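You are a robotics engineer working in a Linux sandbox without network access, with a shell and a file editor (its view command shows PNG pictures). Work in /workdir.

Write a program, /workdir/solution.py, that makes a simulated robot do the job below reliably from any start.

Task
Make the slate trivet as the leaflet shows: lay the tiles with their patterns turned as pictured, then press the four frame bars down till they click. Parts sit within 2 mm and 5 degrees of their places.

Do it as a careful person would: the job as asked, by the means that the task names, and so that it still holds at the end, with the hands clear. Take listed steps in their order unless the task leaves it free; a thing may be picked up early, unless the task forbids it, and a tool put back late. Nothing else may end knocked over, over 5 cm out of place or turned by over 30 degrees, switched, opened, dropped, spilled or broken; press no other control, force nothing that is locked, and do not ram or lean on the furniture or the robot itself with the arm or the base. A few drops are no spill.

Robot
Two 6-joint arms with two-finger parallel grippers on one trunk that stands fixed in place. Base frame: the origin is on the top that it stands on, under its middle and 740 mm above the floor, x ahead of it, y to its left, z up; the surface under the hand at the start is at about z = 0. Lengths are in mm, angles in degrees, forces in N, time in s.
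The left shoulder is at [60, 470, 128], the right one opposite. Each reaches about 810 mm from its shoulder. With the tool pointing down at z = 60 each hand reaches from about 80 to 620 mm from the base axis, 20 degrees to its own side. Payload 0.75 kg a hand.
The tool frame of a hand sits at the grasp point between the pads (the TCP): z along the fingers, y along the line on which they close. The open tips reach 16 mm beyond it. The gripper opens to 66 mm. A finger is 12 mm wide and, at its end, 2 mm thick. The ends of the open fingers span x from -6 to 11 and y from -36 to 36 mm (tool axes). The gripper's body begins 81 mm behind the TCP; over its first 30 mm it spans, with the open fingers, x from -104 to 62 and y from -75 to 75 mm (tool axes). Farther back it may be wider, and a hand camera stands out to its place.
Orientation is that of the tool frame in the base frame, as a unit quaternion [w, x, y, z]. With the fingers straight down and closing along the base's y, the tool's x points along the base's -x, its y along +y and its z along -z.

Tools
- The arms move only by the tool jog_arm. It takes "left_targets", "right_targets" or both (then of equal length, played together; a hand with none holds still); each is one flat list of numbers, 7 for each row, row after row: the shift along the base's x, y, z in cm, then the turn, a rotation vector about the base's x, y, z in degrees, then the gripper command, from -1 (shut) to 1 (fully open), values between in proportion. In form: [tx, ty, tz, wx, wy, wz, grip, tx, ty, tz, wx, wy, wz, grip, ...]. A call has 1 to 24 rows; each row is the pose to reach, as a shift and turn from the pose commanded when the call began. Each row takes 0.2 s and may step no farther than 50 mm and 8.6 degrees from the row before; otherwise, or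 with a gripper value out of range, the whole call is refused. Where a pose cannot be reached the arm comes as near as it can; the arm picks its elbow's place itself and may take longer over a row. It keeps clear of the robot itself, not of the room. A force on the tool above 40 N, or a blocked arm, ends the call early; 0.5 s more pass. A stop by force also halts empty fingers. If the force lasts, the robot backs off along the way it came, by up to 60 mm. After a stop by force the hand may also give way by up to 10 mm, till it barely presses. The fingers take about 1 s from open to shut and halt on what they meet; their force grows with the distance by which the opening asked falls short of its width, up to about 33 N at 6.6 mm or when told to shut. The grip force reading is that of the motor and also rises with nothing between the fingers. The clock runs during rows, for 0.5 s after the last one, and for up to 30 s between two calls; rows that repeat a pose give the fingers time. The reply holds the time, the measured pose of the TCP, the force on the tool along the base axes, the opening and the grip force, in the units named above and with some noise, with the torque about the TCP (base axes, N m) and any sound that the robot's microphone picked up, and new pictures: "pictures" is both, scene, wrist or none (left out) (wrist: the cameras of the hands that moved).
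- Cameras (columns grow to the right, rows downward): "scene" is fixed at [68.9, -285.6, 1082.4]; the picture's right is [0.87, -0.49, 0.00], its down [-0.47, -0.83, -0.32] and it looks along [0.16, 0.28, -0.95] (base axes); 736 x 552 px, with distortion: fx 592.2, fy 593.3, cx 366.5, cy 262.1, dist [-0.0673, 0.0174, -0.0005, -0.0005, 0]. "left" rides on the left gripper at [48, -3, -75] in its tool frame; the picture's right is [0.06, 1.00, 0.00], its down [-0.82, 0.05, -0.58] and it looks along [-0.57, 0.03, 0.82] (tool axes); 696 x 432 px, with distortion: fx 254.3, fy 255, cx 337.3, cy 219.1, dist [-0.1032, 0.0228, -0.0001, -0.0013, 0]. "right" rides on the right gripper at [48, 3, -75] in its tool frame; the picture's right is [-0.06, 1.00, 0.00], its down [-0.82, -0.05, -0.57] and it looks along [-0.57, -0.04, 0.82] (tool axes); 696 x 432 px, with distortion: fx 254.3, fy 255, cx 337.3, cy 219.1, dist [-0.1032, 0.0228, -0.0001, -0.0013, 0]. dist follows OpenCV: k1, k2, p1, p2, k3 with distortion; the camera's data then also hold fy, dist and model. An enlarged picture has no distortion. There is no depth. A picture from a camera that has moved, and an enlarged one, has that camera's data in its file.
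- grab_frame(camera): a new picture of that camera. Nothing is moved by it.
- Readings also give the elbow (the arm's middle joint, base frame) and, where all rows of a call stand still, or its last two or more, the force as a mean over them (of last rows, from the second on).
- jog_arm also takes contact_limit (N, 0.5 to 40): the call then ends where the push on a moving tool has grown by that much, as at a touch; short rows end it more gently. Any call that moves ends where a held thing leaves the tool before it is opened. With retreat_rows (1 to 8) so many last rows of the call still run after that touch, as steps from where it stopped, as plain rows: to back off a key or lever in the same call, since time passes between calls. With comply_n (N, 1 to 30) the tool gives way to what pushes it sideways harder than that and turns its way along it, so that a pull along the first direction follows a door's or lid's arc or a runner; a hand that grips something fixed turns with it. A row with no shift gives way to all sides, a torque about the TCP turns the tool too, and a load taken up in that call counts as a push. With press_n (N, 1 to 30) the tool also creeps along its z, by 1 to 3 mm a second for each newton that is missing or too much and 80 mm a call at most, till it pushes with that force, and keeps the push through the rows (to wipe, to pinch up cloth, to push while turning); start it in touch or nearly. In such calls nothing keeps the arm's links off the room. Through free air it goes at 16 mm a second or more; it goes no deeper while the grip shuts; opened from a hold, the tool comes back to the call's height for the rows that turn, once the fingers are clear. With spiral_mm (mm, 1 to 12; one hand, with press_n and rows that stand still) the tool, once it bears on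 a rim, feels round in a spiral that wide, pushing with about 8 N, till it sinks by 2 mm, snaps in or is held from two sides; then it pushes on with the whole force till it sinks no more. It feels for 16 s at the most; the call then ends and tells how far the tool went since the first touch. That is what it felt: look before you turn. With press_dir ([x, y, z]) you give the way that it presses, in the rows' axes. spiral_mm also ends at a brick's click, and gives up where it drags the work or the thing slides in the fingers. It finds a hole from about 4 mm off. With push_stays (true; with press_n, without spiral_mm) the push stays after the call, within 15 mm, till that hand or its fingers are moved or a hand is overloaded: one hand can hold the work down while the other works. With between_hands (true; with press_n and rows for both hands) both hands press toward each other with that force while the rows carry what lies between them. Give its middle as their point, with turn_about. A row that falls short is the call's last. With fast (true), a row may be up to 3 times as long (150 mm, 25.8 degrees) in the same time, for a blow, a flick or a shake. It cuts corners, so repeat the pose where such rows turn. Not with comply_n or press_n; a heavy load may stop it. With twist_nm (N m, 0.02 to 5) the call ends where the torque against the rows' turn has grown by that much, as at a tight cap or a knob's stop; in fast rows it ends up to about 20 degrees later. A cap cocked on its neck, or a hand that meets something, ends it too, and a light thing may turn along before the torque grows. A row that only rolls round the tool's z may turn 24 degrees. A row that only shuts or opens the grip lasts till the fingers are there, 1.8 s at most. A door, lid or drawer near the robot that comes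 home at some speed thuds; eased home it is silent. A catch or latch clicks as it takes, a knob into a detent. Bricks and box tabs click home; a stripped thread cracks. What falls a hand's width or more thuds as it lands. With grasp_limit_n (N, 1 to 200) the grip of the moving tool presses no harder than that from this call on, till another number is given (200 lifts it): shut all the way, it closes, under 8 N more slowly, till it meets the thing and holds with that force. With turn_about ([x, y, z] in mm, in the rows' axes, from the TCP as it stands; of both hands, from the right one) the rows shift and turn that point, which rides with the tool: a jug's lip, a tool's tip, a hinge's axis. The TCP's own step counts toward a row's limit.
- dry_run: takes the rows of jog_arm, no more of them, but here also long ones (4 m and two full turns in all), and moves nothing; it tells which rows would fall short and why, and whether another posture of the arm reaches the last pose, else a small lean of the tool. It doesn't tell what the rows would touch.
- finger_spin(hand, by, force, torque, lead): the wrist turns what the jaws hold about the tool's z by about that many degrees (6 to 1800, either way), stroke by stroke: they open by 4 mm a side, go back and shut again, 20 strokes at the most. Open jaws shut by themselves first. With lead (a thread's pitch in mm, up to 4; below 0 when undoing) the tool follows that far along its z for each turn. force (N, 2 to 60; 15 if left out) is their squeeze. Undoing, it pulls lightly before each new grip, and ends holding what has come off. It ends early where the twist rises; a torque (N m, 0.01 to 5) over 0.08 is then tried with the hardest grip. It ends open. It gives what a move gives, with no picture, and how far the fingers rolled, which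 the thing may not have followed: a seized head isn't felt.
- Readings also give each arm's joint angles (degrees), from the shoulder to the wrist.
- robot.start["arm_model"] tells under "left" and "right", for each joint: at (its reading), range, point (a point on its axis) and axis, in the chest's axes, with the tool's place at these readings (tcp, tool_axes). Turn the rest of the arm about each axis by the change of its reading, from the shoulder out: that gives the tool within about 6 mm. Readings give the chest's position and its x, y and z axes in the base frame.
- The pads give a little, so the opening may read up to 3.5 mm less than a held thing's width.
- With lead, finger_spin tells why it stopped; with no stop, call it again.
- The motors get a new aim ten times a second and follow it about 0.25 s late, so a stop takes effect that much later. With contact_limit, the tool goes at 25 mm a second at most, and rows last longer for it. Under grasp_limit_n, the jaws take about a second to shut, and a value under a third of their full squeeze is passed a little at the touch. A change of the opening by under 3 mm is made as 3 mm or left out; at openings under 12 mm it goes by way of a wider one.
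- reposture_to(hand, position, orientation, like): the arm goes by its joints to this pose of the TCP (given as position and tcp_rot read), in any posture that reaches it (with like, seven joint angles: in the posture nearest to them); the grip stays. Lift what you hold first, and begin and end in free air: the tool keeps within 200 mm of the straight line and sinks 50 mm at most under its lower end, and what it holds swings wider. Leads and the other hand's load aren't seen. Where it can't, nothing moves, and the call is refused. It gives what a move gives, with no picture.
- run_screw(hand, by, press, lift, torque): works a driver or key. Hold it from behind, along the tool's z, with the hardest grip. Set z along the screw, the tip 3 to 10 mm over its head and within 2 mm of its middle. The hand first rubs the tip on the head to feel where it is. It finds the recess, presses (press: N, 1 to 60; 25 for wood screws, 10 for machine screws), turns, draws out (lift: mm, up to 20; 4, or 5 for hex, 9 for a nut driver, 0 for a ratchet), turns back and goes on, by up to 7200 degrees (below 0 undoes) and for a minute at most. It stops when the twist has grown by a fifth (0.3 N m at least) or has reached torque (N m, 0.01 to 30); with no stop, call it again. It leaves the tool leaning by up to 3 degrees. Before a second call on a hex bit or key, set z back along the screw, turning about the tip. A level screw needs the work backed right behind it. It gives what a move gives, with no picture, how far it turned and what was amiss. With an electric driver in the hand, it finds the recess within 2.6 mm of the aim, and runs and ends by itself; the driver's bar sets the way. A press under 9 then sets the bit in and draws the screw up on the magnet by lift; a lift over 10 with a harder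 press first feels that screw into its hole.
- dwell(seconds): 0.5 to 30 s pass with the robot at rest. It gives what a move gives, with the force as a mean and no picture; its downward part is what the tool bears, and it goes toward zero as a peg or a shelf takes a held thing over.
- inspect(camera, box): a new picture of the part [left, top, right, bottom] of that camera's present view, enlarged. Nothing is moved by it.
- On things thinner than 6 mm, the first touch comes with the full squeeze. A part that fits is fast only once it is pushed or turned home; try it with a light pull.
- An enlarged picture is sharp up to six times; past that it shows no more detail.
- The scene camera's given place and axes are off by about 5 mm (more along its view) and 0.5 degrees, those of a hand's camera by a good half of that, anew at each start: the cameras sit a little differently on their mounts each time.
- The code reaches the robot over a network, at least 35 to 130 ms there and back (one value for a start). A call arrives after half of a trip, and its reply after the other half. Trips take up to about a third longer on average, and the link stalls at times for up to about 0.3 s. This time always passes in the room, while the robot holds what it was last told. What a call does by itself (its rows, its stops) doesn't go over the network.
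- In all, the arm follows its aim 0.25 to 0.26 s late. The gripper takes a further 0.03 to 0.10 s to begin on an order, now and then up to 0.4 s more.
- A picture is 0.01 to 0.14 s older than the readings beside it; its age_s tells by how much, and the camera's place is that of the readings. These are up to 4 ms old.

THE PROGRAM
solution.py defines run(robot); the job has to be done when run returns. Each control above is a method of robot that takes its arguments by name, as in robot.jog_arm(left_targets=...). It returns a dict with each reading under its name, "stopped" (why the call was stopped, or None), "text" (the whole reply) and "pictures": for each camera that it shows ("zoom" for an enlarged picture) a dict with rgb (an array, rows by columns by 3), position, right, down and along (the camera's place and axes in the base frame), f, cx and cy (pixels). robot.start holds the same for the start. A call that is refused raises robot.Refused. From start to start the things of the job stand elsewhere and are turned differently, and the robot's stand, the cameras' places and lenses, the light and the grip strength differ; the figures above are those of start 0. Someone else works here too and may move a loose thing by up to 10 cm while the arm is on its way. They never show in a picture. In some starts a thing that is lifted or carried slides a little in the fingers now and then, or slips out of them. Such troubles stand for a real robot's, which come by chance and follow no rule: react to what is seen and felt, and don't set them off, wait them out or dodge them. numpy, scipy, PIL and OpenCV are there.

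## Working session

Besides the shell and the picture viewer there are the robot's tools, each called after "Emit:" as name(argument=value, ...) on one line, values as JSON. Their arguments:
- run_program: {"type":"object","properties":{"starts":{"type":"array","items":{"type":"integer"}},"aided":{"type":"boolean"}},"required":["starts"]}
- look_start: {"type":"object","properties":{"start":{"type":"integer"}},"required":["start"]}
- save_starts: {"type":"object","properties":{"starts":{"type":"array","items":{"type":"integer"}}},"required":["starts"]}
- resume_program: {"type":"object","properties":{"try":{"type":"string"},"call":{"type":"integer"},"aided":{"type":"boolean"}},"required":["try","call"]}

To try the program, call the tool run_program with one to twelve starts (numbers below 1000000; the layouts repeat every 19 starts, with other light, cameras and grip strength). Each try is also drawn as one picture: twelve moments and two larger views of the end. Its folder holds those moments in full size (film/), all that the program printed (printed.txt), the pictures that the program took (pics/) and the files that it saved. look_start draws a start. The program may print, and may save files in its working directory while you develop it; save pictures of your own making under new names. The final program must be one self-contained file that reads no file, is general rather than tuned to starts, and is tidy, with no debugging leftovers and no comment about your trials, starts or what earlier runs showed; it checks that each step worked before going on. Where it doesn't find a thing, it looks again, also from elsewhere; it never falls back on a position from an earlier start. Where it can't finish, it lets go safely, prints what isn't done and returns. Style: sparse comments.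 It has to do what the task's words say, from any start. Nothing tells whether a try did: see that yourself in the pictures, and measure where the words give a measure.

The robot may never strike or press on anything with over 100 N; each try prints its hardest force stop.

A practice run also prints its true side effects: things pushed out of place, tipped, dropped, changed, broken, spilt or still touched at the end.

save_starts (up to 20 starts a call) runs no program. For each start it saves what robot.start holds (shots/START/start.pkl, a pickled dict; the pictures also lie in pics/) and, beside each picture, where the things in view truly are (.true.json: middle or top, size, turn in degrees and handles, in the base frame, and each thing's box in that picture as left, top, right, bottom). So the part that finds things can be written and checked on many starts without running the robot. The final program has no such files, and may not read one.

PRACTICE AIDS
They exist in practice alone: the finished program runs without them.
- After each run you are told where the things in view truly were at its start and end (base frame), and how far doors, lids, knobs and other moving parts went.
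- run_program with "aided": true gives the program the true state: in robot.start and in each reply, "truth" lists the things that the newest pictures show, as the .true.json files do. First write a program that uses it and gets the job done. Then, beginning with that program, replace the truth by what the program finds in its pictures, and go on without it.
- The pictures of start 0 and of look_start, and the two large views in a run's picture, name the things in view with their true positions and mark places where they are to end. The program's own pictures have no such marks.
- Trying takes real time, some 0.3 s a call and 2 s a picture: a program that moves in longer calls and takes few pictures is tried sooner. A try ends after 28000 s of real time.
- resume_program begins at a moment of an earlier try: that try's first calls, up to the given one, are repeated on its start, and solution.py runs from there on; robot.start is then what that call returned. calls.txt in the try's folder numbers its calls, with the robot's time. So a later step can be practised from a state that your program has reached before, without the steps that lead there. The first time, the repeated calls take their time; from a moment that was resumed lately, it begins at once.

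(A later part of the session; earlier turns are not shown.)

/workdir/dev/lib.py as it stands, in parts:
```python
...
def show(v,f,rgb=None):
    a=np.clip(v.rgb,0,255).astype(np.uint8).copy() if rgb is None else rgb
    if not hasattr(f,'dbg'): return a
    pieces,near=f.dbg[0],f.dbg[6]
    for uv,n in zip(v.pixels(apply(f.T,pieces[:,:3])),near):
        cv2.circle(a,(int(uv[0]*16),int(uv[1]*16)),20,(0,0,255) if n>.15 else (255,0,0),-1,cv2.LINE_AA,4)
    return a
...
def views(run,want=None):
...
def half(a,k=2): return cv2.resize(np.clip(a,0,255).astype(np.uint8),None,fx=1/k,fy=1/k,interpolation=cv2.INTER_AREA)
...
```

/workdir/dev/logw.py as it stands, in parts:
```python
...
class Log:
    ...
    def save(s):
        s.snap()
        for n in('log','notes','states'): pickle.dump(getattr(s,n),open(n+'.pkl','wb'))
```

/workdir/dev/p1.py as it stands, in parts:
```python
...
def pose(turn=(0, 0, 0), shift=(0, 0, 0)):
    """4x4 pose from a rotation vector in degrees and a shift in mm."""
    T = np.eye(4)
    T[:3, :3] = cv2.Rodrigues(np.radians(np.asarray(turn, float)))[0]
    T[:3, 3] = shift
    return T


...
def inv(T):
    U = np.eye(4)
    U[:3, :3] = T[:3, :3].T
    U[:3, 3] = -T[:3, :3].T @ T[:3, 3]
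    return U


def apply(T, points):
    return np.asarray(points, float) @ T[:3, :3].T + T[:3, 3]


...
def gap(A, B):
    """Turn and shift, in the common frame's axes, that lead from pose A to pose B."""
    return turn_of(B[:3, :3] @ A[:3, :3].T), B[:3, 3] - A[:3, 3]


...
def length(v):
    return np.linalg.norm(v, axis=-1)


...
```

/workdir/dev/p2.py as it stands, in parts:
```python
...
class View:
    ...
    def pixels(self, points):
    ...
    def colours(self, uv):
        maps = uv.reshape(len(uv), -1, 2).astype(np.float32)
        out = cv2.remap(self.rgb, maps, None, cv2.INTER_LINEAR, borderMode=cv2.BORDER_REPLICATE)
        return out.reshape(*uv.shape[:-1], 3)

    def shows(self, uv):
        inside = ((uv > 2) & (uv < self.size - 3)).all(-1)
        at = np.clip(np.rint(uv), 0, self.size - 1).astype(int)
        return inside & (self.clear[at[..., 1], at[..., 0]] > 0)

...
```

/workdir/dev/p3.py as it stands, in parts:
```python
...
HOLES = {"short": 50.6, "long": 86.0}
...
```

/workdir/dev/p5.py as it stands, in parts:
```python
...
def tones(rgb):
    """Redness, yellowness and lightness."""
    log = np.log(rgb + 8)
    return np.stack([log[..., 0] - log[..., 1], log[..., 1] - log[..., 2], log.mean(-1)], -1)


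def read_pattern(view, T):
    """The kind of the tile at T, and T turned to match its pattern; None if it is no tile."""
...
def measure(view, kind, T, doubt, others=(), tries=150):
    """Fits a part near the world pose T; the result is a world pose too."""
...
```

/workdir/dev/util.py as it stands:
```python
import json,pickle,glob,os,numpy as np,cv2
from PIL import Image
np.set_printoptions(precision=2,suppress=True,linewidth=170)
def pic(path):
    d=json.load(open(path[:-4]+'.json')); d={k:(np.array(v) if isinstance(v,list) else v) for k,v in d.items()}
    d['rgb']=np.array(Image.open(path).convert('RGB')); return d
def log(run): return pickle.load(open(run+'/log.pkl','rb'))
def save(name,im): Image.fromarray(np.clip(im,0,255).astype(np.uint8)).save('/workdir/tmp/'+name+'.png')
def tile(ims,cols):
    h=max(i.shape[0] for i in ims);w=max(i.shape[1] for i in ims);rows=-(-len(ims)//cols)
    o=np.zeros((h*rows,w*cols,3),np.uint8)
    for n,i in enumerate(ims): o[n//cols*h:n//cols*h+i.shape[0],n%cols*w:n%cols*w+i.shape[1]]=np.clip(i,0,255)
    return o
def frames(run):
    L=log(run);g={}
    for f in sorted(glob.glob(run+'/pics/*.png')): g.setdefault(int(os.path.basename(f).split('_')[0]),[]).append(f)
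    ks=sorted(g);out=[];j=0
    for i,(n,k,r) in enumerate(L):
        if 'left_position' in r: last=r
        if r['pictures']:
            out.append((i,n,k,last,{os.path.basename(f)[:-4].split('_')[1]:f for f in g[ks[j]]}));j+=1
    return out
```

```bash
cd /workdir/dev; sed -n 75,162p p2.py; grep "^\[1[12][0-9]\]\|^\[13[4-9]\]\|^\[14[0-2]\]" ../runs/020_start37/say.txt | cut -c1-200; cat > tx3.py <<'E'
from lib import *
run='/workdir/runs/020_start37'
ims=[]
for v in views(run,('check',)):
    if 112<v.n['index']<145:
        T=pose(Z*90,(0,-26,5))
        f=measure(v,'sun',T,(2.5, 2.5, 2, 2, 2, 1.5))
        print(v.n['index'],np.r_[gap(T,f.T)],f.support)
        ims.append(show(v,type('F',(),dict(T=inv(v.pose)@f.T,dbg=f.dbg))))
save('a',tile(ims,2))
E
python3 tx3.py
```

```text
        seen &= ~((near < far) & (near < 1) & (far > 0))
    return seen


def edge_peaks(view, middle, span, normal, colour, plain, reach, count):
    """Offsets along each normal, and strengths, of the sharpest colour steps within reach."""
    offsets = np.arange(-np.ceil(reach.max()) - 2, np.ceil(reach.max()) + 2.1)
    line = middle[:, None] + offsets[:, None] * normal[:, None]
    strip = line[:, None] + np.linspace(-1, 1, 7)[:, None, None] * span[:, None, None]
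    profile = view.colours(strip).mean(1)
    step = profile[:, :-2] - profile[:, 2:]
    signed = (step * colour[:, None]).sum(2)
    slope = np.where(colour.any(1)[:, None], signed, length(step))
    level = profile[:, 1:-1].mean(2)
    slope = slope * (130 / (level + 30)) ** 0.5
    a, b, c = slope[:, :-2], slope[:, 1:-1], slope[:, 2:]
    where = offsets[2:-2] + 0.5 * (a - c) / np.minimum(a - 2 * b + c, -1e-6)
    peak = (b >= a) & (b > c) & (abs(where) <= reach[:, None]) & view.shows(line[:, 2:-2])
    height = np.where(peak, np.maximum(b - 4, 0), 0)
    best = np.argsort(-height, 1)[:, :count]
    height = np.take_along_axis(height, best, 1)
    where = np.clip(np.take_along_axis(where, best, 1), -999, 999)
    spots = middle[:, None, None] + (where[..., None] - (3, 7, 11))[..., None] * normal[:, None, None]
    inside = view.colours(spots[:, None] + np.linspace(-1, 1, 3)[:, None, None, None] * span[:, None, None, None]).mean(1)
    patchy = length(inside[:, :, 1:] - inside[:, :, :1]).max(2) * plain[:, None]
    return where, height / (height + 14) * (0.35 + 0.65 / (1 + (patchy / 20) ** 4))


class Fit:
    """A fitted pose, the share of its edges that the picture bears out, and its spread."""

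    def __init__(self, T, support=0.0, pieces=0, spread=None, score=0.0):
        self.T, self.support, self.pieces, self.score = T, support, pieces, score
        self.spread = np.full(6, 99.0) if spread is None else spread


def fit(view, T, model, doubt, pivot=(0, 0, 0), boxes=(), tries=150):
    """Fits a model's pose T in the camera frame, starting from many guesses at once.

    model(eye) gives the edges seen from eye. doubt is the spread of T: turns about the
    pivot and shifts, in the model's axes. boxes (camera frame) may hide edges.
    """
    doubt = np.asarray(doubt, float)
    rng = np.random.default_rng(0)
    moved, result = np.zeros(6), Fit(T)
    for scale, starts in ((1.0, tries), (0.25, tries // 4), (0.0, 1)):
        now = T @ about(pivot, moved[:3], moved[3:])
        pieces = model(inv(now)[:3, 3])
        points = apply(now, pieces[:, :3])
        middle = view.pixels(points)
        span = view.pixels(apply(now, pieces[:, :3] + pieces[:, 3:6])) - middle
        keep = (points[:, 2] > 25) & (length(span) > 0.8) & unhidden(points, boxes)
        keep &= view.shows(middle + span) & view.shows(middle - span)
        if keep.sum() < 8:
            return Fit(now)
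        pieces, middle, span = pieces[keep], middle[keep], span[keep]
        normal = unit(span) @ np.array([[0.0, 1.0], [-1.0, 0.0]])
        outward = view.pixels(apply(now, pieces[:, :3] + 0.5 * pieces[:, 6:9])) - middle
        normal *= np.where((normal * outward).sum(1) < 0, -1, 1)[:, None]
        J = np.stack([((view.pixels(apply(T @ about(pivot, d[:3], d[3:]), pieces[:, :3])) - middle)
                       * normal).sum(1) / 0.01 for d in moved + 0.01 * np.eye(6)], 1)
        sway = np.minimum(scale * length(J * doubt), 28.0)
        where, strength = edge_peaks(view, middle, span, normal, pieces[:, 9:12], pieces[:, 13],
                                     2.5 * sway + 3.0, 6 if scale else 2)
        weight = pieces[:, 12]
        guesses = rng.normal(size=(starts, 6)) * doubt * scale
        guesses[0] = 0
        widths = np.geomspace(np.full(len(J), 0.8), 0.8 + 0.45 * sway, 12 if scale else 5)[::-1]
        for width in widths:
            miss = where - (guesses @ J.T)[..., None]
            near = strength * np.exp(-0.5 * (miss / width[:, None]) ** 2)
            share = near / (near.sum(2, keepdims=True) + 0.15)
            trust = share.sum(2) * weight / width ** 2
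            pull = (share * miss).sum(2) * weight / width ** 2
            stiffness = np.einsum("sn,ni,nj->sij", trust, J, J, optimize=True) + np.diag(doubt ** -2.0)
            push = pull @ J - (guesses + moved) / doubt ** 2
            guesses = guesses + np.linalg.solve(stiffness, push[..., None])[..., 0]
        miss = where - (guesses @ J.T)[..., None]
        near = (strength * np.exp(-0.5 * (miss / (1.0 + 0.04 * sway[:, None])) ** 2)).max(2)
        scores = (np.log1p(near / 0.15) - 0.7) @ weight - 0.5 * (((guesses + moved) / doubt) ** 2).sum(1)
        best = scores.argmax()
        moved = moved + guesses[best]
        result = Fit(T @ about(pivot, moved[:3], moved[3:]),
                     (near[best] > 0.15) @ weight / weight.sum(), len(J),
                     np.sqrt(np.diag(np.linalg.inv(stiffness[best]))), scores[best])
        result.dbg = (pieces, middle, normal, where, strength, miss[best], near[best])  # DEV
    return result

[112]   inward [1. 1. 0.]
[112]   above [-2.36  2.56 -0.03 -2.06 -1.6   6.13] [ 3.4  3.  -1.3]
[113]   down [-2.11  2.27  0.6  -1.56 -1.22  2.77] [0.6 1.  6.3]
[114]   slid [-2.85  2.72 -0.02  1.98 -0.09  1.92] [ -7.3 -10.    2.1]
[115]   relaxed [-2.86  2.72 -0.02  1.98 -0.09  2.12] [-2.2 -1.4 -1.2]
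[119]   base 0.94 99 [ 0.09 -0.04 -0.03 -0.08  0.01 -0.16] [0.19 0.08 0.05 0.1  0.14 0.1 ]
[119]   part sun 0.97 35 [-3.43  0.03 -0.07  0.33  0.02  0.42] [1.15 0.81 0.23 0.09 0.08 0.28]
[123]   base 0.99 108 [-0.1   0.05 -0.07 -0.45  0.12 -0.08] [0.09 0.17 0.04 0.13 0.11 0.13]
[123]   part sun 1.0 35 [ 3.52 -0.17  0.11  0.01  0.44 -1.35] [1.14 1.13 0.22 0.08 0.08 0.29]
[123] SEAT sun [  0. -26.] [-4.55 -1.35  0.15] [0.48 0.35 1.79] [ 4.24  3.11  0.43 -0.69]
[137]   base 0.98 114 [ 0.15 -0.05 -0.   -0.04 -0.08 -0.06] [0.17 0.08 0.05 0.11 0.16 0.1 ]
[137]   part sun 0.94 35 [-4.    0.12 -0.17  0.41 -0.1   0.71] [1.28 0.95 0.23 0.1  0.09 0.32]
[142]   base 0.99 127 [-0.06 -0.03 -0.07 -0.54 -0.39 -0.15] [0.08 0.16 0.04 0.15 0.12 0.14]
[142]   part sun 1.0 35 [ 3.98  0.05  0.13  0.02  0.47 -1.8 ] [1.31 1.22 0.24 0.08 0.08 0.32]
[142] SEAT sun [  0. -26.] [-6.56 -1.74  0.1 ] [0.58 0.26 2.63] [ 6.06  4.61  0.58 -0.87]
119 [-3.52  0.08 -0.05  0.38 -0.04  0.57] 0.9714285714285714
123 [ 0.8  -0.14  0.08  0.83  0.44 -0.86] 1.0
137 [-4.13  0.14 -0.17  0.41 -0.14  0.77] 0.9428571428571428
142 [ 1.06  0.13 -0.01  0.95  0.86 -0.96] 0.9714285714285714
```

View /workdir/tmp/a.png

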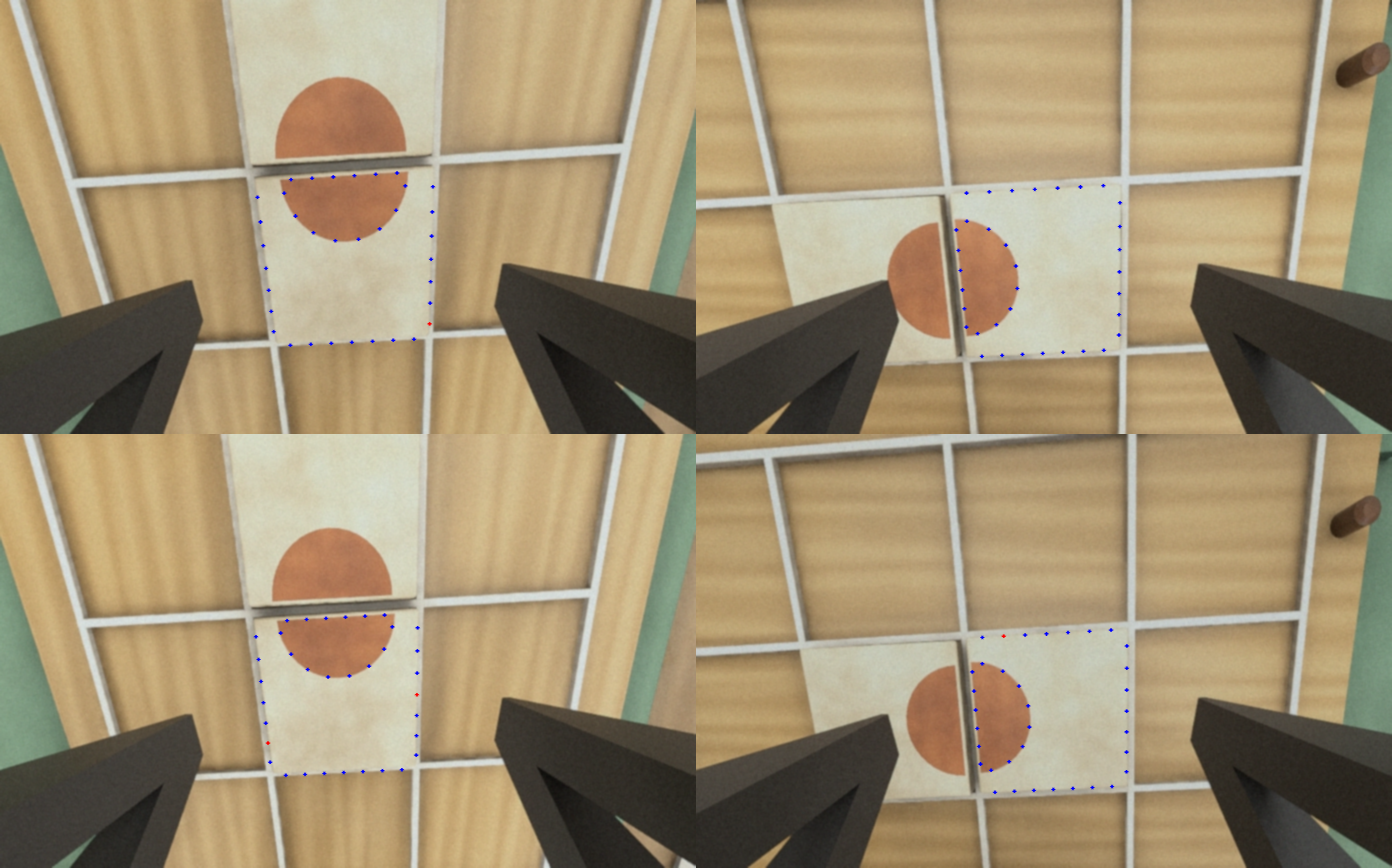

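```bash
cd /workdir/dev; awk -F'[][]' '$2>=519 && $2<=600' ../runs/020_start51/say.txt | cut -c1-200; awk -F'[][]' '$2>=549 && $2<=562' ../runs/020_start27/say.txt | cut -c1-200; cat > tx3.py <<'E'
from lib import *
ims=[]
for run,a,b in (('020_start51',523,531),('020_start27',550,559)):
  for v in views('/workdir/runs/'+run):
    if a<=v.n['index']<=b: ims.append(v.rgb);print(v.n['index'])
save('a',tile(ims,2))
E
python3 tx3.py
```

```text
[520]   base 0.96 151 [-0.11 -0.32  0.07 -0.19 -0.63  0.53] [0.12 0.18 0.03 0.13 0.13 0.12]
[520]   part rust 0.99 37 [-0.35 -0.34 -0.12  0.12  0.9   0.49] [1.16 0.59 0.25 0.1  0.08 0.32]
[522]   base 0.92 137 [-0.16 -0.21  0.12  0.25 -0.46  0.47] [0.14 0.17 0.05 0.17 0.11 0.15]
[522]   part rust 1.0 37 [-0.01 -0.06  0.15 -0.17  0.37  1.16] [0.6  1.16 0.26 0.08 0.1  0.32]
[522] SEAT rust [-52.  26.] [-1.03  0.57 -0.18] [0.23 0.45 0.65] [ 1.31  0.45  0.84 -0.03]
[524]   base 0.96 210 [ 0.22  0.21  0.02  0.73 -0.23  0.07] [0.1  0.08 0.05 0.09 0.09 0.08]
[524]   part sun 0.74 44 [-2.6   0.62 -0.05  0.1   1.2  -2.36] [1.49 0.76 0.28 0.13 0.08 0.36]
[524] TROUBLE a laid tile is not to be seen
[527]   base 0.96 320 [-0.04  0.29  0.09  0.64  0.18  0.63] [0.13 0.17 0.05 0.45 0.39 0.18]
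[530]   base 0.97 278 [ 0.01  0.04  0.09  1.29 -0.21  0.92] [0.17 0.19 0.06 0.7  0.7  0.27]
[530] found again sun [ 2.2  95.67 15.34] [ 2.28 69.95] 6 8
[530] TAKE sun left 30.9 [ 2.2  95.67 15.34] 6 grasp [ 0.  0. 90.] [0. 0. 0.] 59.0 to [ 0. 26.  5.] True
[533]   part sun 0.54 44 [0.73 1.44 0.93 1.46 1.76 3.37] [1.06 1.85 0.47 0.15 0.2  0.66]
[536]   base 0.94 257 [-0.24  0.13 -0.05  0.39  2.05  0.24] [0.13 0.2  0.06 0.52 0.34 0.39]
[539]   base 0.96 161 [-0.15  0.08  0.08  0.99  1.34  0.87] [0.17 0.22 0.06 0.83 0.66 0.53]
[567] survey 16 Counter()
[567] TAKE sun right 32.9 [ -39.69 -134.47    4.68] 11 grasp [ 0. 10.  0.] [-6.   0.   0.5] 59.0 to [ 0. 26.  5.] True
[571]   part sun 0.66 35 [ 2.4   8.13  4.26 -2.52  4.93 -7.09] [1.85 1.59 0.36 0.22 0.15 0.64]
[573]   base 0.96 316 [ 0.18  0.14  0.09 -1.12  0.22  0.41] [0.11 0.17 0.06 0.48 0.28 0.43]
[576]   base 0.97 157 [ 0.1   0.1   0.14 -0.34 -0.22  1.22] [0.18 0.22 0.07 0.85 0.61 0.83]
[549]   relaxed [-2.1  -3.3  -0.31 -0.53  0.24  2.65] [2.4 1.2 1.9]
[554]   base 0.89 100 [-0.22  0.21  0.04  0.96  0.13 -0.  ] [0.18 0.18 0.07 0.18 0.16 0.17]
[554]   part corner 1.0 50 [ 0.46 -0.29  0.24  0.47  0.44  0.45] [0.98 0.5  0.2  0.1  0.07 0.3 ]
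[558]   base 0.88 135 [ 0.11 -0.17  0.09  0.85  0.69 -0.47] [0.18 0.2  0.06 0.16 0.19 0.17]
[558]   part corner 1.0 50 [-0.32  0.57  0.06 -0.   -0.26 -0.03] [0.49 0.87 0.22 0.07 0.11 0.27]
[558] TROUBLE a laid tile is not to be seen
[562] found again corner [ 50.11 -78.41   5.44] [-2.36 -0.85] 1 24
524
527
530
554
558
```

View /workdir/tmp/a.png

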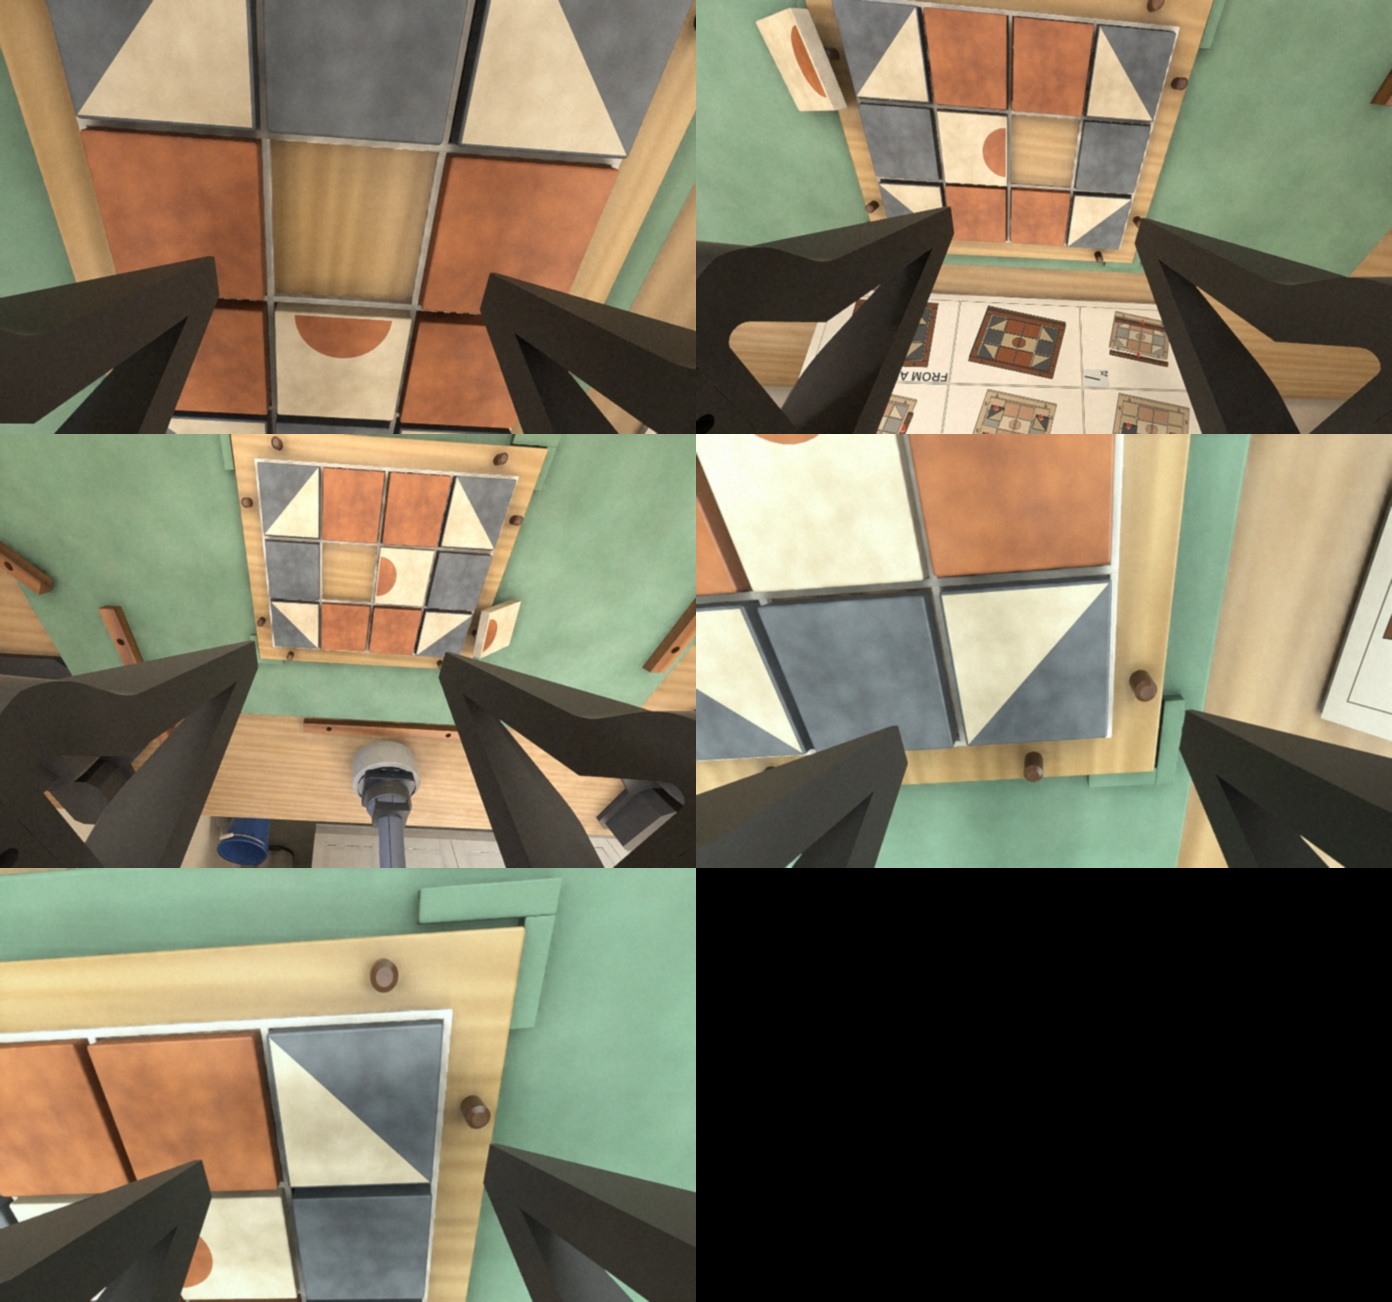

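```bash
cd /workdir/dev; grep "TAKE\|SEAT\|TROUBLE\|found again\|survey\|touch" ../runs/020_start51/say.txt | cut -c1-150 | head -64; cat > tx3.py <<'E'
from lib import *
ims=[]
for v in views('/workdir/runs/020_start51',('check',)):
    if v.n['index']<=524 and length(v.pose[:2,3]-(0,26))<130:
        a=half(v.rgb,3);cv2.putText(a,str(v.n['index']),(3,15),0,.5,(0,0,255),2);ims.append(a)
save('a',tile(ims,6))
E
python3 tx3.py
```

```text
[60] survey 16 Counter()
[60] TAKE sun left 0.7 [  6.83 193.84  -4.42] 1 grasp [0. 0. 0.] [0. 0. 0.] 59.0 to [ 0. 26.  5.] True
[87] SEAT sun [ 0. 26.] [-0.66  0.81 -0.08] [-0.08 -0.28 -0.73] [-0.67 -1.35 -0.12 -0.8 ]
[87] TAKE sun right 2.1 [ 129.97 -334.13  -11.  ] 17 grasp [0. 0. 0.] [0. 0. 0.] 59.0 to [  0. -26.   5.] True
[100] TROUBLE the right arm was stopped: stopped in row 16 (right hand): the held thing left the tool; the commanded pose is now the measured one
[104] found again sun [ -43.54 -131.43   12.86] [-13.41 -40.24] 18 28
[104] TAKE sun right 0.5 [ -43.54 -131.43   12.86] 18 grasp [0. 0. 0.] [0. 0. 0.] 59.0 to [  0. -26.   5.] True
[114] TROUBLE the right arm was stopped: stopped in row 6 (right hand): the held thing left the tool; the commanded pose is now the measured one
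[121] found again sun [ 0.25 22.24 12.31] [ 29.87 121.19] 4 30
[121] TAKE sun left 1.3 [ 0.25 22.24 12.31] 4 grasp [  0.   0. 180.] [0. 0. 0.] 59.0 to [  0. -26.   5.] True
[134] TROUBLE the left arm was stopped: stopped in row 6 (left hand): the held thing left the tool; the commanded pose is now the measured one
[137] found again sun [ -1.22 -12.38   6.9 ] [-0.41  2.41] 2 31
[137] TAKE sun left 7.3 [ -1.22 -12.38   6.9 ] 2 grasp [ 0.  0. 90.] [0. 6. 0.] 59.0 to [  0. -26.   5.] True
[166] SEAT sun [  0. -26.] [ 0.62  0.93 -0.12] [0.41 0.55 0.03] [-0.62  0.16 -0.1   0.68]
[166] TAKE rust left 0.9 [-209.22  174.48  -11.78] 14 grasp [0. 0. 0.] [0. 0. 0.] 59.0 to [-52.  26.   5.] True
[191] SEAT rust [-52.  26.] [ 0.09  0.41 -0.02] [ 0.21 -0.46  0.24] [0.37 0.45 0.03 0.11]
[191] TAKE rust right 2.2 [  79.64 -259.35   -5.96] 1 grasp [-7.85  7.85 89.75] [0.  0.  0.5] 59.0 to [ 52. -26.   5.] True
[226] SEAT rust [ 52. -26.] [ 0.53 -4.62 -0.16] [2.19 0.46 1.61] [ 3.3  -0.57  3.75 -0.12]
[230]   touch [ 0.19  0.39 -0.3  -0.51 -1.1   2.54] [-3.6 -4.2 14.1] [-2.19 -0.46 -1.61] [-0.98 -0.17  0.  ]
[238] SEAT rust [ 52. -26.] [-0.32  0.19  0.04] [-0.51 -0.47 -0.13] [-0.08  0.08 -0.34 -0.19]
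[238] TAKE rust right 4.0 [ -74.94 -279.65   -4.84] 0 grasp [0. 0. 0.] [0. 0. 0.] 59.0 to [-52. -26.   5.] True
[271] SEAT rust [-52. -26.] [-0.12 -0.41 -0.06] [-0.46 -0.59  0.23] [0.1  0.   0.45 0.35]
[271] TAKE rust left 7.3 [109.83 169.33  -6.89] 1 grasp [-15.69   0.   179.32] [-6.   0.   0.5] 59.0 to [52. 26.  5.] True
[306] SEAT rust [52. 26.] [-0.47 -0.47  0.02] [-0.5   0.41 -0.09] [-0.09 -0.49  0.3  -0.09]
[306] TAKE gray right 1.0 [ -52.8  -174.77   -5.24] 2 grasp [ 0.  0. 90.] [0. 0. 0.] 59.0 to [  0. -78.   5.] True
[334] SEAT gray [  0. -78.] [ 0.18 -0.87  0.  ] [-0.11  0.57 -0.77] [-1.2  -1.06 -0.48 -0.33]
[334] TAKE gray left 2.7 [109.06 262.55  -6.39] 1 grasp [-15.69   0.   179.32] [0.  0.  0.5] 59.0 to [ 0. 78.  5.] True
[365] SEAT gray [ 0. 78.] [-0.55 -0.03 -0.04] [ 0.39 -0.48 -0.09] [-0.34 -0.32  0.13  0.15]
[365] TAKE corner left 3.9 [-111.78  208.7    -6.98] 1 grasp [ 0.  0. 90.] [0. 0. 0.] 59.0 to [52. 78.  5.] True
[398] SEAT corner [52. 78.] [-0.08 -0.16 -0.01] [ 0.71 -0.52 -0.26] [-0.22 -0.16 -0.35 -0.29]
[398] TAKE corner left 4.0 [-146.45  -69.07   -8.16] 2 grasp [  0.   0. 180.] [0. 0. 0.] 59.0 to [-52.  78.   5.] True
[423] SEAT corner [-52.  78.] [-0.02  3.85 -0.49] [-1.88 -0.17  1.35] [ 2.94 -0.29  2.96 -0.26]
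[426]   touch [ 0.3  -0.29  0.21 -0.1   1.46  1.86] [-2.   5.5 20.2] [ 1.88  0.17 -1.35] [1.   0.06 0.  ]
[434] SEAT corner [-52.  78.] [-0.38  0.06 -0.04] [ 0.28 -0.38  0.86] [0.73 0.67 1.04 0.99]
[434] TAKE corner right 4.6 [  -2.02 -279.01   -5.36] 1 grasp [ 0.  0. 90.] [0. 0. 0.] 59.0 to [-52. -78.   5.] True
[463] SEAT corner [-52. -78.] [-0.12  0.16  0.1 ] [-0.71 -0.01 -0.22] [-0.1  -0.2  -0.24 -0.34]
[463] TAKE corner right 4.5 [   1.44 -405.42  -17.21] 1 grasp [0. 0. 0.] [0. 0. 0.] 59.0 to [ 52. -78.   5.] True
[495] SEAT corner [ 52. -78.] [0.2  0.28 0.22] [0.45 0.12 0.14] [-0.06  0.17  0.1   0.34]
[500] SEAT rust [ 52. -26.] [0.65 0.04 0.23] [-0.32 -0.35 -0.26] [-0.55 -0.52 -0.01  0.03]
[504] SEAT sun [  0. -26.] [0.46 0.65 0.08] [0.42 0.34 0.  ] [-0.46  0.09 -0.08  0.47]
[509] SEAT gray [  0. -78.] [ 0.43  0.37 -0.03] [-0.39 -0.58  0.6 ] [0.58 0.93 0.27 0.62]
[513] SEAT rust [-52. -26.] [0.02 0.25 0.1 ] [-0.34 -0.21 -0.47] [-0.37 -0.36 -0.58 -0.56]
[522] SEAT rust [-52.  26.] [-1.03  0.57 -0.18] [0.23 0.45 0.65] [ 1.31  0.45  0.84 -0.03]
[524] TROUBLE a laid tile is not to be seen
[530] found again sun [ 2.2  95.67 15.34] [ 2.28 69.95] 6 8
[530] TAKE sun left 30.9 [ 2.2  95.67 15.34] 6 grasp [ 0.  0. 90.] [0. 0. 0.] 59.0 to [ 0. 26.  5.] True
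[567] survey 16 Counter()
[567] TAKE sun right 32.9 [ -39.69 -134.47    4.68] 11 grasp [ 0. 10.  0.] [-6.   0.   0.5] 59.0 to [ 0. 26.  5.] True
[604] survey 16 Counter()
[604] TAKE sun right 32.5 [ -41.31 -131.05    3.11] 25 grasp [ 0. 10.  0.] [0.  0.  0.5] 59.0 to [ 0. 26.  5.] True
[639] SEAT sun [ 0. 26.] [ 0.05 -3.99  0.03] [3.15 0.62 1.76] [0.1  3.44 0.06 3.4 ]
[642]   touch [ 0.46  0.02 -0.2  -0.13 -0.31  2.72] [-0.6 -3.  16.4] [-3.15 -0.62 -1.76] [-0.99 -0.15  0.  ]
[650] SEAT sun [ 0. 26.] [-0.22  0.01 -0.01] [-0.57 -0.27  0.09] [ 0.   -0.01  0.18  0.18]
[659] SEAT rust [52. 26.] [ 0.36 -0.3  -0.07] [ 0.52  0.51 -0.24] [-0.52 -0.21 -0.27  0.04]
[665] SEAT gray [ 0. 78.] [-0.53  0.57  0.12] [-0.08 -0.29 -0.3 ] [-0.28 -0.76  0.16 -0.31]
[669] SEAT corner [-52.  78.] [ 0.3  -0.3   0.06] [ 0.37 -0.45  0.28] [0.28 0.54 0.03 0.29]
[673] SEAT rust [-52.  26.] [-1.12 -0.36 -0.06] [-0.02  0.33 -0.1 ] [ 0.22 -0.72  0.52 -0.42]
[677] SEAT sun [  0. -26.] [-0.01  0.5   0.04] [0.46 0.38 0.21] [ 0.    0.42 -0.    0.42]
[677] TAKE short left 1.3 [ 22.28 386.99  -8.47] 8 grasp [0. 0. 0.] [-47.6   0.    0. ] 28.0 to [  0.  114.4   6. ] True
[712] TAKE short right 1.4 [  -4.76 -337.24   -5.3 ] 1 grasp [0. 0. 0.] [-47.6   0.    0. ] 28.0 to [   0.  -114.4    6. ] True
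[749] TAKE long left 1.9 [-169.18  274.23   -5.29] 3 grasp [0. 0. 0.] [89.  0.  0.] 28.0 to [-88.45   0.     6.  ] True
[789] TAKE long right 20.2 [-206.37  -45.74  -19.52] 0 grasp [  0. -30.   0.] [-83.    0.    1.5] 23.0 to [-150.  -20.   -4.] False
[810] TAKE long right 1.0 [-149.78  -20.06   -4.  ] 0 grasp [0. 0. 0.] [-83.   0.   0.] 28.0 to [88.45  0.    6.  ] True
[851] SEAT rust [ 52. -26.] [ 0.97 -0.17 -0.03] [-0.43 -0.36  0.01] [-0.32 -0.46  0.49  0.35]
```

View /workdir/tmp/a.png

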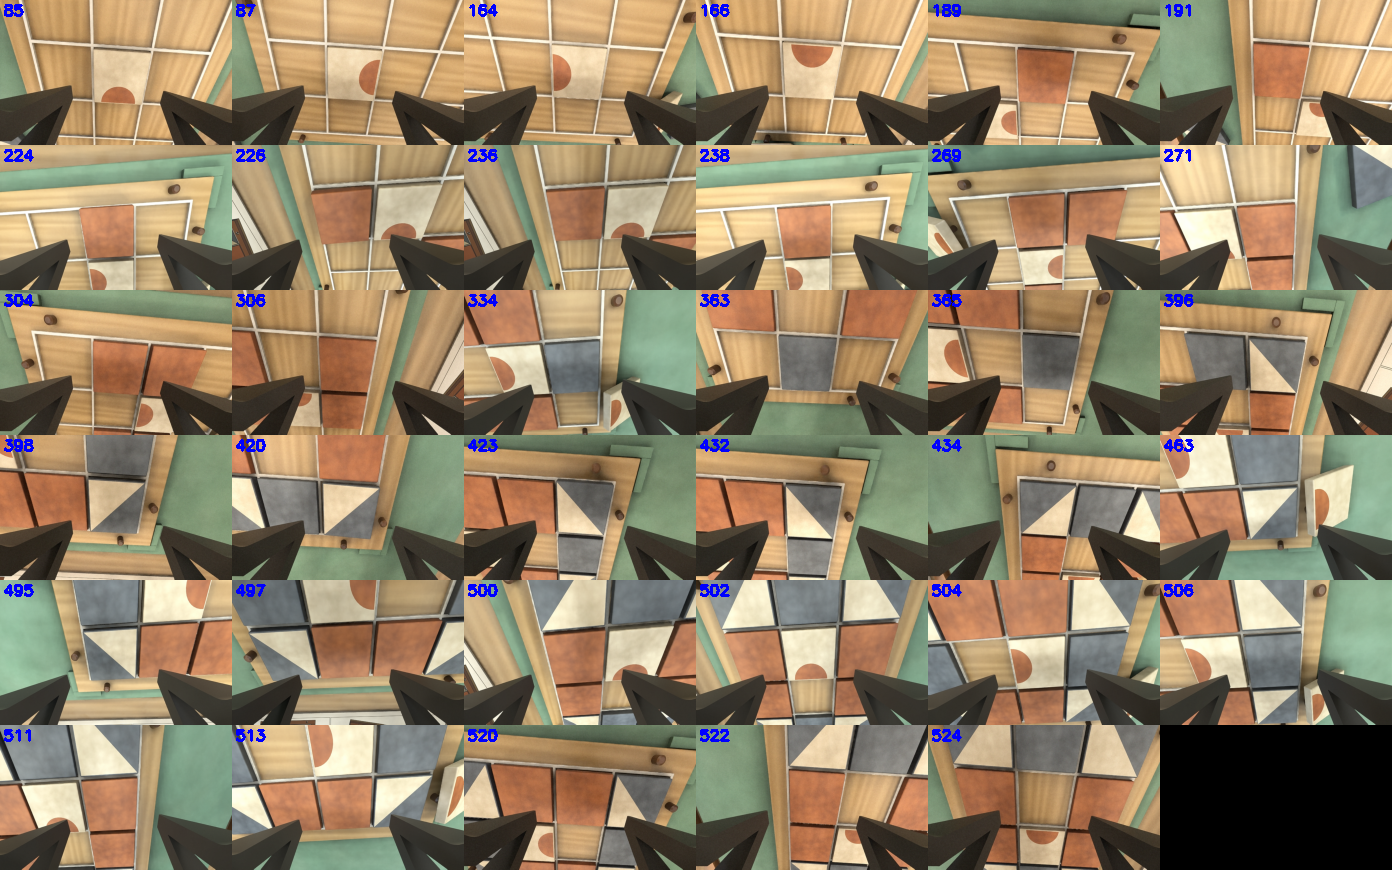

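```bash
cd /workdir/dev; cat > tx4.py <<'E'
from lib import *
import sys
x, y = (a.ravel() for a in np.meshgrid(*[np.linspace(-20, 20, 17)] * 2));disc=np.hypot(x-23,y)
out=[]
for run in sorted(glob.glob('/workdir/runs/015_*')+glob.glob('/workdir/runs/020_*'))[int(sys.argv[1])::2]:
    S=pickle.load(open(run+'/states.pkl','rb'))
    for v in views(run,('check','pick','survey')):
        i=v.n['index']
        if i not in S: continue
        parts=S[i]['parts'] or S[min(k for k in S if S[k]['parts'])]['parts']
        for p in parts:
            if p['kind'] in HOLES: continue
            c=apply(inv(v.pose)@p['T'],np.stack([x,y,0*x+5],1));uv=v.pixels(c)
            if c[:,2].min()>30 and v.shows(uv).all():
                f=measure(v,p['kind'],p['T'],(2,2,2,2,2,2),tries=20)
                if f.support<.85: continue
                uv=v.pixels(apply(inv(v.pose)@f.T,np.stack([x,y,0*x+5],1)))
                r=read_pattern(v,f.T)
                out.append(dict(run=run[-11:],i=i,side=v.n['side'],tag=v.n['tag'],kind=p['kind'],laid=p['place'] is not None,tone=tones(v.colours(uv)).astype(np.float32),read=r and r[0]))
pickle.dump(out,open(f'/workdir/tmp/tones{sys.argv[1]}.pkl','wb'))
E
(python3 tx4.py 0 & python3 tx4.py 1; wait); cat > tx5.py <<'E'
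from util import *
from collections import Counter
D=sum([pickle.load(open(f'/workdir/tmp/tones{k}.pkl','rb')) for k in (0,1)],[])
x, y = (a.ravel() for a in np.meshgrid(*[np.linspace(-20, 20, 17)] * 2));disc=np.hypot(x-23,y)
print(Counter((d['kind'],d['read']) for d in D))
print(Counter((d['run'],d['side'],d['kind'],d['tag'],d['read']) for d in D if d['kind']!=d['read']).most_common(25))
P=(0,0.5,2,50,98,99.5,100)
for name,kind,m in (('gray half','corner',x+y<-4),('cream half','corner',x+y>4),('gray','gray',x<99),('rust','rust',x<99),('disc','sun',disc<12),('cream','sun',disc>21)):
    t=np.array([np.median(d['tone'][m],0) for d in D if d['kind']==kind])
    print(name,len(t));print(np.percentile(t,P,axis=0).T)
E
python3 tx5.py
```

```text
Counter({('rust', 'rust'): 1457, ('corner', 'corner'): 1222, ('sun', 'sun'): 800, ('gray', 'gray'): 681, ('rust', None): 2, ('corner', None): 1})
[(('020_start35', 'right', 'rust', 'check', None), 1), (('020_start27', 'right', 'corner', 'check', None), 1), (('020_start29', 'right', 'rust', 'survey', None), 1)]
gray half 1223
[[-0.1  -0.09 -0.08 -0.01  0.03  0.04  0.04]
 [-0.1  -0.09 -0.09 -0.01  0.04  0.04  0.05]
 [ 4.35  4.5   4.59  4.92  5.15  5.21  5.25]]
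cream half 1223
[[-0.06 -0.03 -0.02  0.04  0.12  0.13  0.14]
 [-0.    0.    0.01  0.13  0.2   0.21  0.22]
 [ 5.06  5.13  5.21  5.46  5.57  5.57  5.57]]
gray 681
[[-0.1  -0.09 -0.08 -0.02  0.03  0.03  0.04]
 [-0.1  -0.09 -0.09 -0.02  0.04  0.05  0.05]
 [ 4.41  4.52  4.6   4.93  5.15  5.19  5.24]]
rust 1459
[[0.25 0.28 0.32 0.41 0.48 0.49 0.5 ]
 [0.1  0.16 0.21 0.33 0.42 0.44 0.45]
 [4.45 4.6  4.68 4.96 5.2  5.25 5.31]]
disc 800
[[0.25 0.27 0.29 0.4  0.47 0.49 0.5 ]
 [0.11 0.14 0.18 0.32 0.43 0.44 0.45]
 [4.58 4.67 4.71 4.95 5.22 5.25 5.3 ]]
cream 800
[[-0.05 -0.03 -0.01  0.04  0.12  0.12  0.13]
 [ 0.    0.    0.02  0.13  0.2   0.21  0.22]
 [ 5.15  5.19  5.25  5.46  5.56  5.57  5.57]]
```

```bash
cd /workdir/dev; cat > tx6.py <<'E'
from util import *
D=sum([pickle.load(open(f'/workdir/tmp/tones{k}.pkl','rb')) for k in (0,1)],[])
x, y = (a.ravel() for a in np.meshgrid(*[np.linspace(-20, 20, 17)] * 2));disc=np.hypot(x-23,y)
for d in D:
    if d['read'] is None:
        t=d['tone'];print(d['run'],d['i'],d['kind'],np.percentile(t,(8,50,92),axis=0).T.ravel())
        if d['kind']=='corner': print(np.percentile(t[x+y>4],(15,50,85),axis=0).T,np.percentile(t[x+y<-4],(15,50,85),axis=0).T)
P=(0,0.2,1,5,50)
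c=[np.percentile(d['tone'][x+y>4][:,2],15)-np.percentile(d['tone'][x+y<-4][:,2],85) for d in D if d['kind']=='corner'];print('corner',np.percentile(c,P))
c=[np.percentile(d['tone'][disc<12][:,0],15)-np.percentile(d['tone'][disc>21][:,0],85) for d in D if d['kind']=='sun'];print('sun',np.percentile(c,P))
for k in ('gray','rust'):
    c=[max(np.percentile(d['tone'][a*x+b*y>4][:,2],15)-np.percentile(d['tone'][a*x+b*y<-4][:,2],85) for a in(1,-1) for b in (1,-1)) for d in D if d['kind']==k];print(k,np.percentile(c,100-np.array(P)))
c=np.array([np.r_[np.percentile(d['tone'][:,0],8),np.percentile(d['tone'][:,0],8)-np.percentile(d['tone'][:,1],92)] for d in D if d['kind']=='rust']);print('rust',np.percentile(c,P,axis=0).T)
c=np.array([np.r_[np.percentile(d['tone'],8,axis=0),np.percentile(d['tone'],92,axis=0)] for d in D if d['kind']=='gray']);print('gray',np.percentile(c,(0,1,99,100),axis=0).T)
E
python3 tx6.py
```

```text
020_start35 749 rust [0.25 0.31 0.38 0.29 0.31 0.33 5.22 5.26 5.3 ]
020_start27 558 corner [-0.08 -0.02  0.04 -0.02  0.08  0.17  4.64  5.08  5.38]
[[0.02 0.03 0.04]
 [0.15 0.16 0.17]
 [5.28 5.33 5.38]] [[-0.08 -0.07 -0.07]
 [-0.02 -0.02 -0.01]
 [ 4.64  4.81  5.04]]
020_start29 44 rust [0.25 0.31 0.35 0.31 0.34 0.36 5.19 5.25 5.28]
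corner [0.24 0.26 0.29 0.34 0.44]
sun [0.22 0.24 0.26 0.28 0.34]
gray [ 0.04  0.03  0.02 -0.01 -0.07]
rust [ 0.07  0.05  0.02 -0.01 -0.06]
rust [[ 0.23  0.25  0.27  0.32  0.39]
 [-0.14 -0.11 -0.08 -0.04  0.03]]
gray [[-0.11 -0.1   0.02  0.03]
 [-0.11 -0.1   0.03  0.04]
 [ 4.25  4.42  5.12  5.18]
 [-0.09 -0.08  0.04  0.06]
 [-0.09 -0.08  0.06  0.06]
 [ 4.57  4.7   5.25  5.31]]
```

```bash
cd /workdir/dev; awk -F'[][]' '$2>=579 && $2<=700' ../runs/020_start36/say.txt | grep -v "  part\|  base" | cut -c1-180; echo; grep -h "threaded" ../runs/020_*/say.txt | awk -F'[][]' '{split($4,a," "); print (a[3]<9)?"ok":"miss"}' | sort | uniq -c; grep -h "PEGS" ../runs/020_*/say.txt | awk -F'[][]' '{split($4,a," "); print (a[3]>6.5||a[6]>6.5)?"high":"fine"}' | sort | uniq -c
```

```text
[579] PEGS long [0.25 0.1  1.23 0.26 0.1  0.47]
[579] TAKE long left 1.6 [-158.98  140.77   -6.57] 3 grasp [0. 0. 0.] [-83.   0.   0.] 28.0 to [88.45  0.    6.  ] True
[590]   grasp [ 0.23 -0.01  0.37  0.06  0.8  -0.26] [-0.6  0.2  0.1]
[591]   width 15.7 [-0.02  0.07  0.2  -0.37  0.23 -0.29] [-0.1 -1.3  0.5]
[596]   hold 0.9 29 [-0.04  1.8   0.08 -2.08 -0.1  -0.64] [0.39 0.72 0.12 0.12 0.08 0.35] 15.7
[598]   hold 0.88 29 [ 0.01  0.22  0.04 -0.11 -0.04  0.04] [0.39 0.76 0.14 0.16 0.09 0.34] 15.7
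[602]   over [-1.01 -1.63 14.53] [-1.3 -0.6  7.9] [-5.12 -0.32 -3.26]
[604]   hold 0.99 29 [-0.07  0.78 -0.21  0.47 -0.02 -1.58] [0.39 0.75 0.14 0.17 0.09 0.31] 15.7
[604]   threaded [ 7.6   3.07 13.37] [-3.8  3.1  3.7]
[608]   hold 0.92 29 [-0.02  1.73  0.23 -0.55  0.2  -2.27] [0.39 0.68 0.13 0.16 0.08 0.33] 15.7
[612]   over [-1.29 -2.02 13.46] [-0.7  0.7  4.5] [-5.24 -0.17 -3.32]
[614]   hold 0.97 29 [-0.12  2.64 -0.28 -0.41 -0.27 -3.58] [0.39 0.72 0.14 0.21 0.09 0.31] 15.7
[614]   threaded [ 4.96 -7.75 13.09] [ 6.  -1.7  5.4]
[618]   hold 0.96 29 [-0.03  0.44  0.33 -0.29  0.28 -0.18] [0.39 0.64 0.13 0.19 0.08 0.3 ] 15.7
[622]   over [ 0.91 -0.71 15.02] [-0.9 -0.3  1.5] [-5.78 -0.24 -2.45]
[624]   hold 0.95 31 [-0.08  2.21  0.13 -0.7   0.17 -2.97] [0.39 0.59 0.11 0.21 0.08 0.29] 15.7
[624]   threaded [-0.98  0.7  11.13] [ 5.6 -2.1  2. ]
[628]   hold 0.96 31 [-0.13  0.02 -0.02  0.03 -0.13 -0.07] [0.39 0.57 0.12 0.2  0.08 0.28] 15.7
[631]   over [-0.82  0.07 13.57] [-1.5  1.1  0.3] [-6.17 -0.34 -2.15]
[633]   hold 0.97 31 [-0.18  2.31 -0.42 -0.58 -0.56 -3.26] [0.39 0.59 0.12 0.24 0.08 0.29] 15.7
[633]   threaded [-3.27 -0.75 12.83] [-2.7  2.2  2. ]
[635] TROUBLE a bar does not go on to its peg
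[648] found again long [-31.37 178.52  -4.8 ] [-1.38 -1.42] 2 57
[648] TAKE long left 1.2 [-31.37 178.52  -4.8 ] 2 grasp [0. 0. 0.] [-83.   0.   0.] 28.0 to [88.45  0.    6.  ] True
[657]   grasp [-0.07 -0.04 -0.21  0.5   0.56 -0.28] [ 1.1 -1.   0.2]
[658]   width 15.7 [-0.07 -0.16 -0.2   0.54  0.66 -0.29] [ 0.4 -0.2 -0.1]
[662]   hold 0.83 29 [ 0.01  1.73  0.25 -1.63  0.08 -0.57] [0.4  0.72 0.13 0.12 0.08 0.35] 15.7
[664]   hold 0.9 20 [ 0.   -4.77 -0.76  0.59 -0.99  6.65] [0.4  1.4  0.17 0.23 0.09 0.37] 15.7
[667]   over [ 0.86  0.03 14.29] [ 1.6 -1.   6.5] [-4.17 -0.15 -4.18]
[669]   hold 0.95 20 [-0.04 -0.89  0.08 -0.02  0.15  1.67] [0.4  1.34 0.16 0.2  0.09 0.36] 15.7
[669]   threaded [-4.33 -3.02 14.54] [-1.3  2.1  0. ]
[672]   hold 0.9 20 [-0.01 -0.84 -0.03  0.04 -0.1   1.08] [0.4  1.39 0.16 0.21 0.09 0.38] 15.7
[675]   over [ 0.14  0.11 12.86] [ 3.5 -3.3  0.1] [-3.8  -0.18 -4.02]
[677]   hold 0.95 20 [-0.07  1.33  0.28 -0.31  0.64 -1.94] [0.4  1.52 0.17 0.23 0.09 0.35] 15.7
[677]   threaded [-0.71  0.29  6.02] [-1.5  1.1 -0.8]
[678]   level [ 0.06 -0.09 -0.22 -0.48  1.44  3.08] [-4.3  4.8  1.2]
[684] PEGS long [ 0.05 -1.07 -0.76 -0.52 -1.11  3.  ]
[689]   press 2 [-0.16 -0.46  0.08 -0.05  0.39  2.63] [-1.1  1.9 12.2] False
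[690]   press 6 [-0.38 -0.58  0.08 -0.12  0.33  2.49] [ 2.2 -2.6 17.5] False
[691]   press 10 [-0.38 -0.58  0.08 -0.22  0.42  2.29] [ 2.9 -3.1 21.8] False
[692]   press 14 [-0.38 -0.58  0.08 -0.22  0.42  1.39] [ 3.2 -4.4 28.9] True
[696] PEGS long [ 0.17 -0.86 -2.11 -0.61 -0.91  2.06]

     11 miss
     48 ok
    100 fine
      3 high
```

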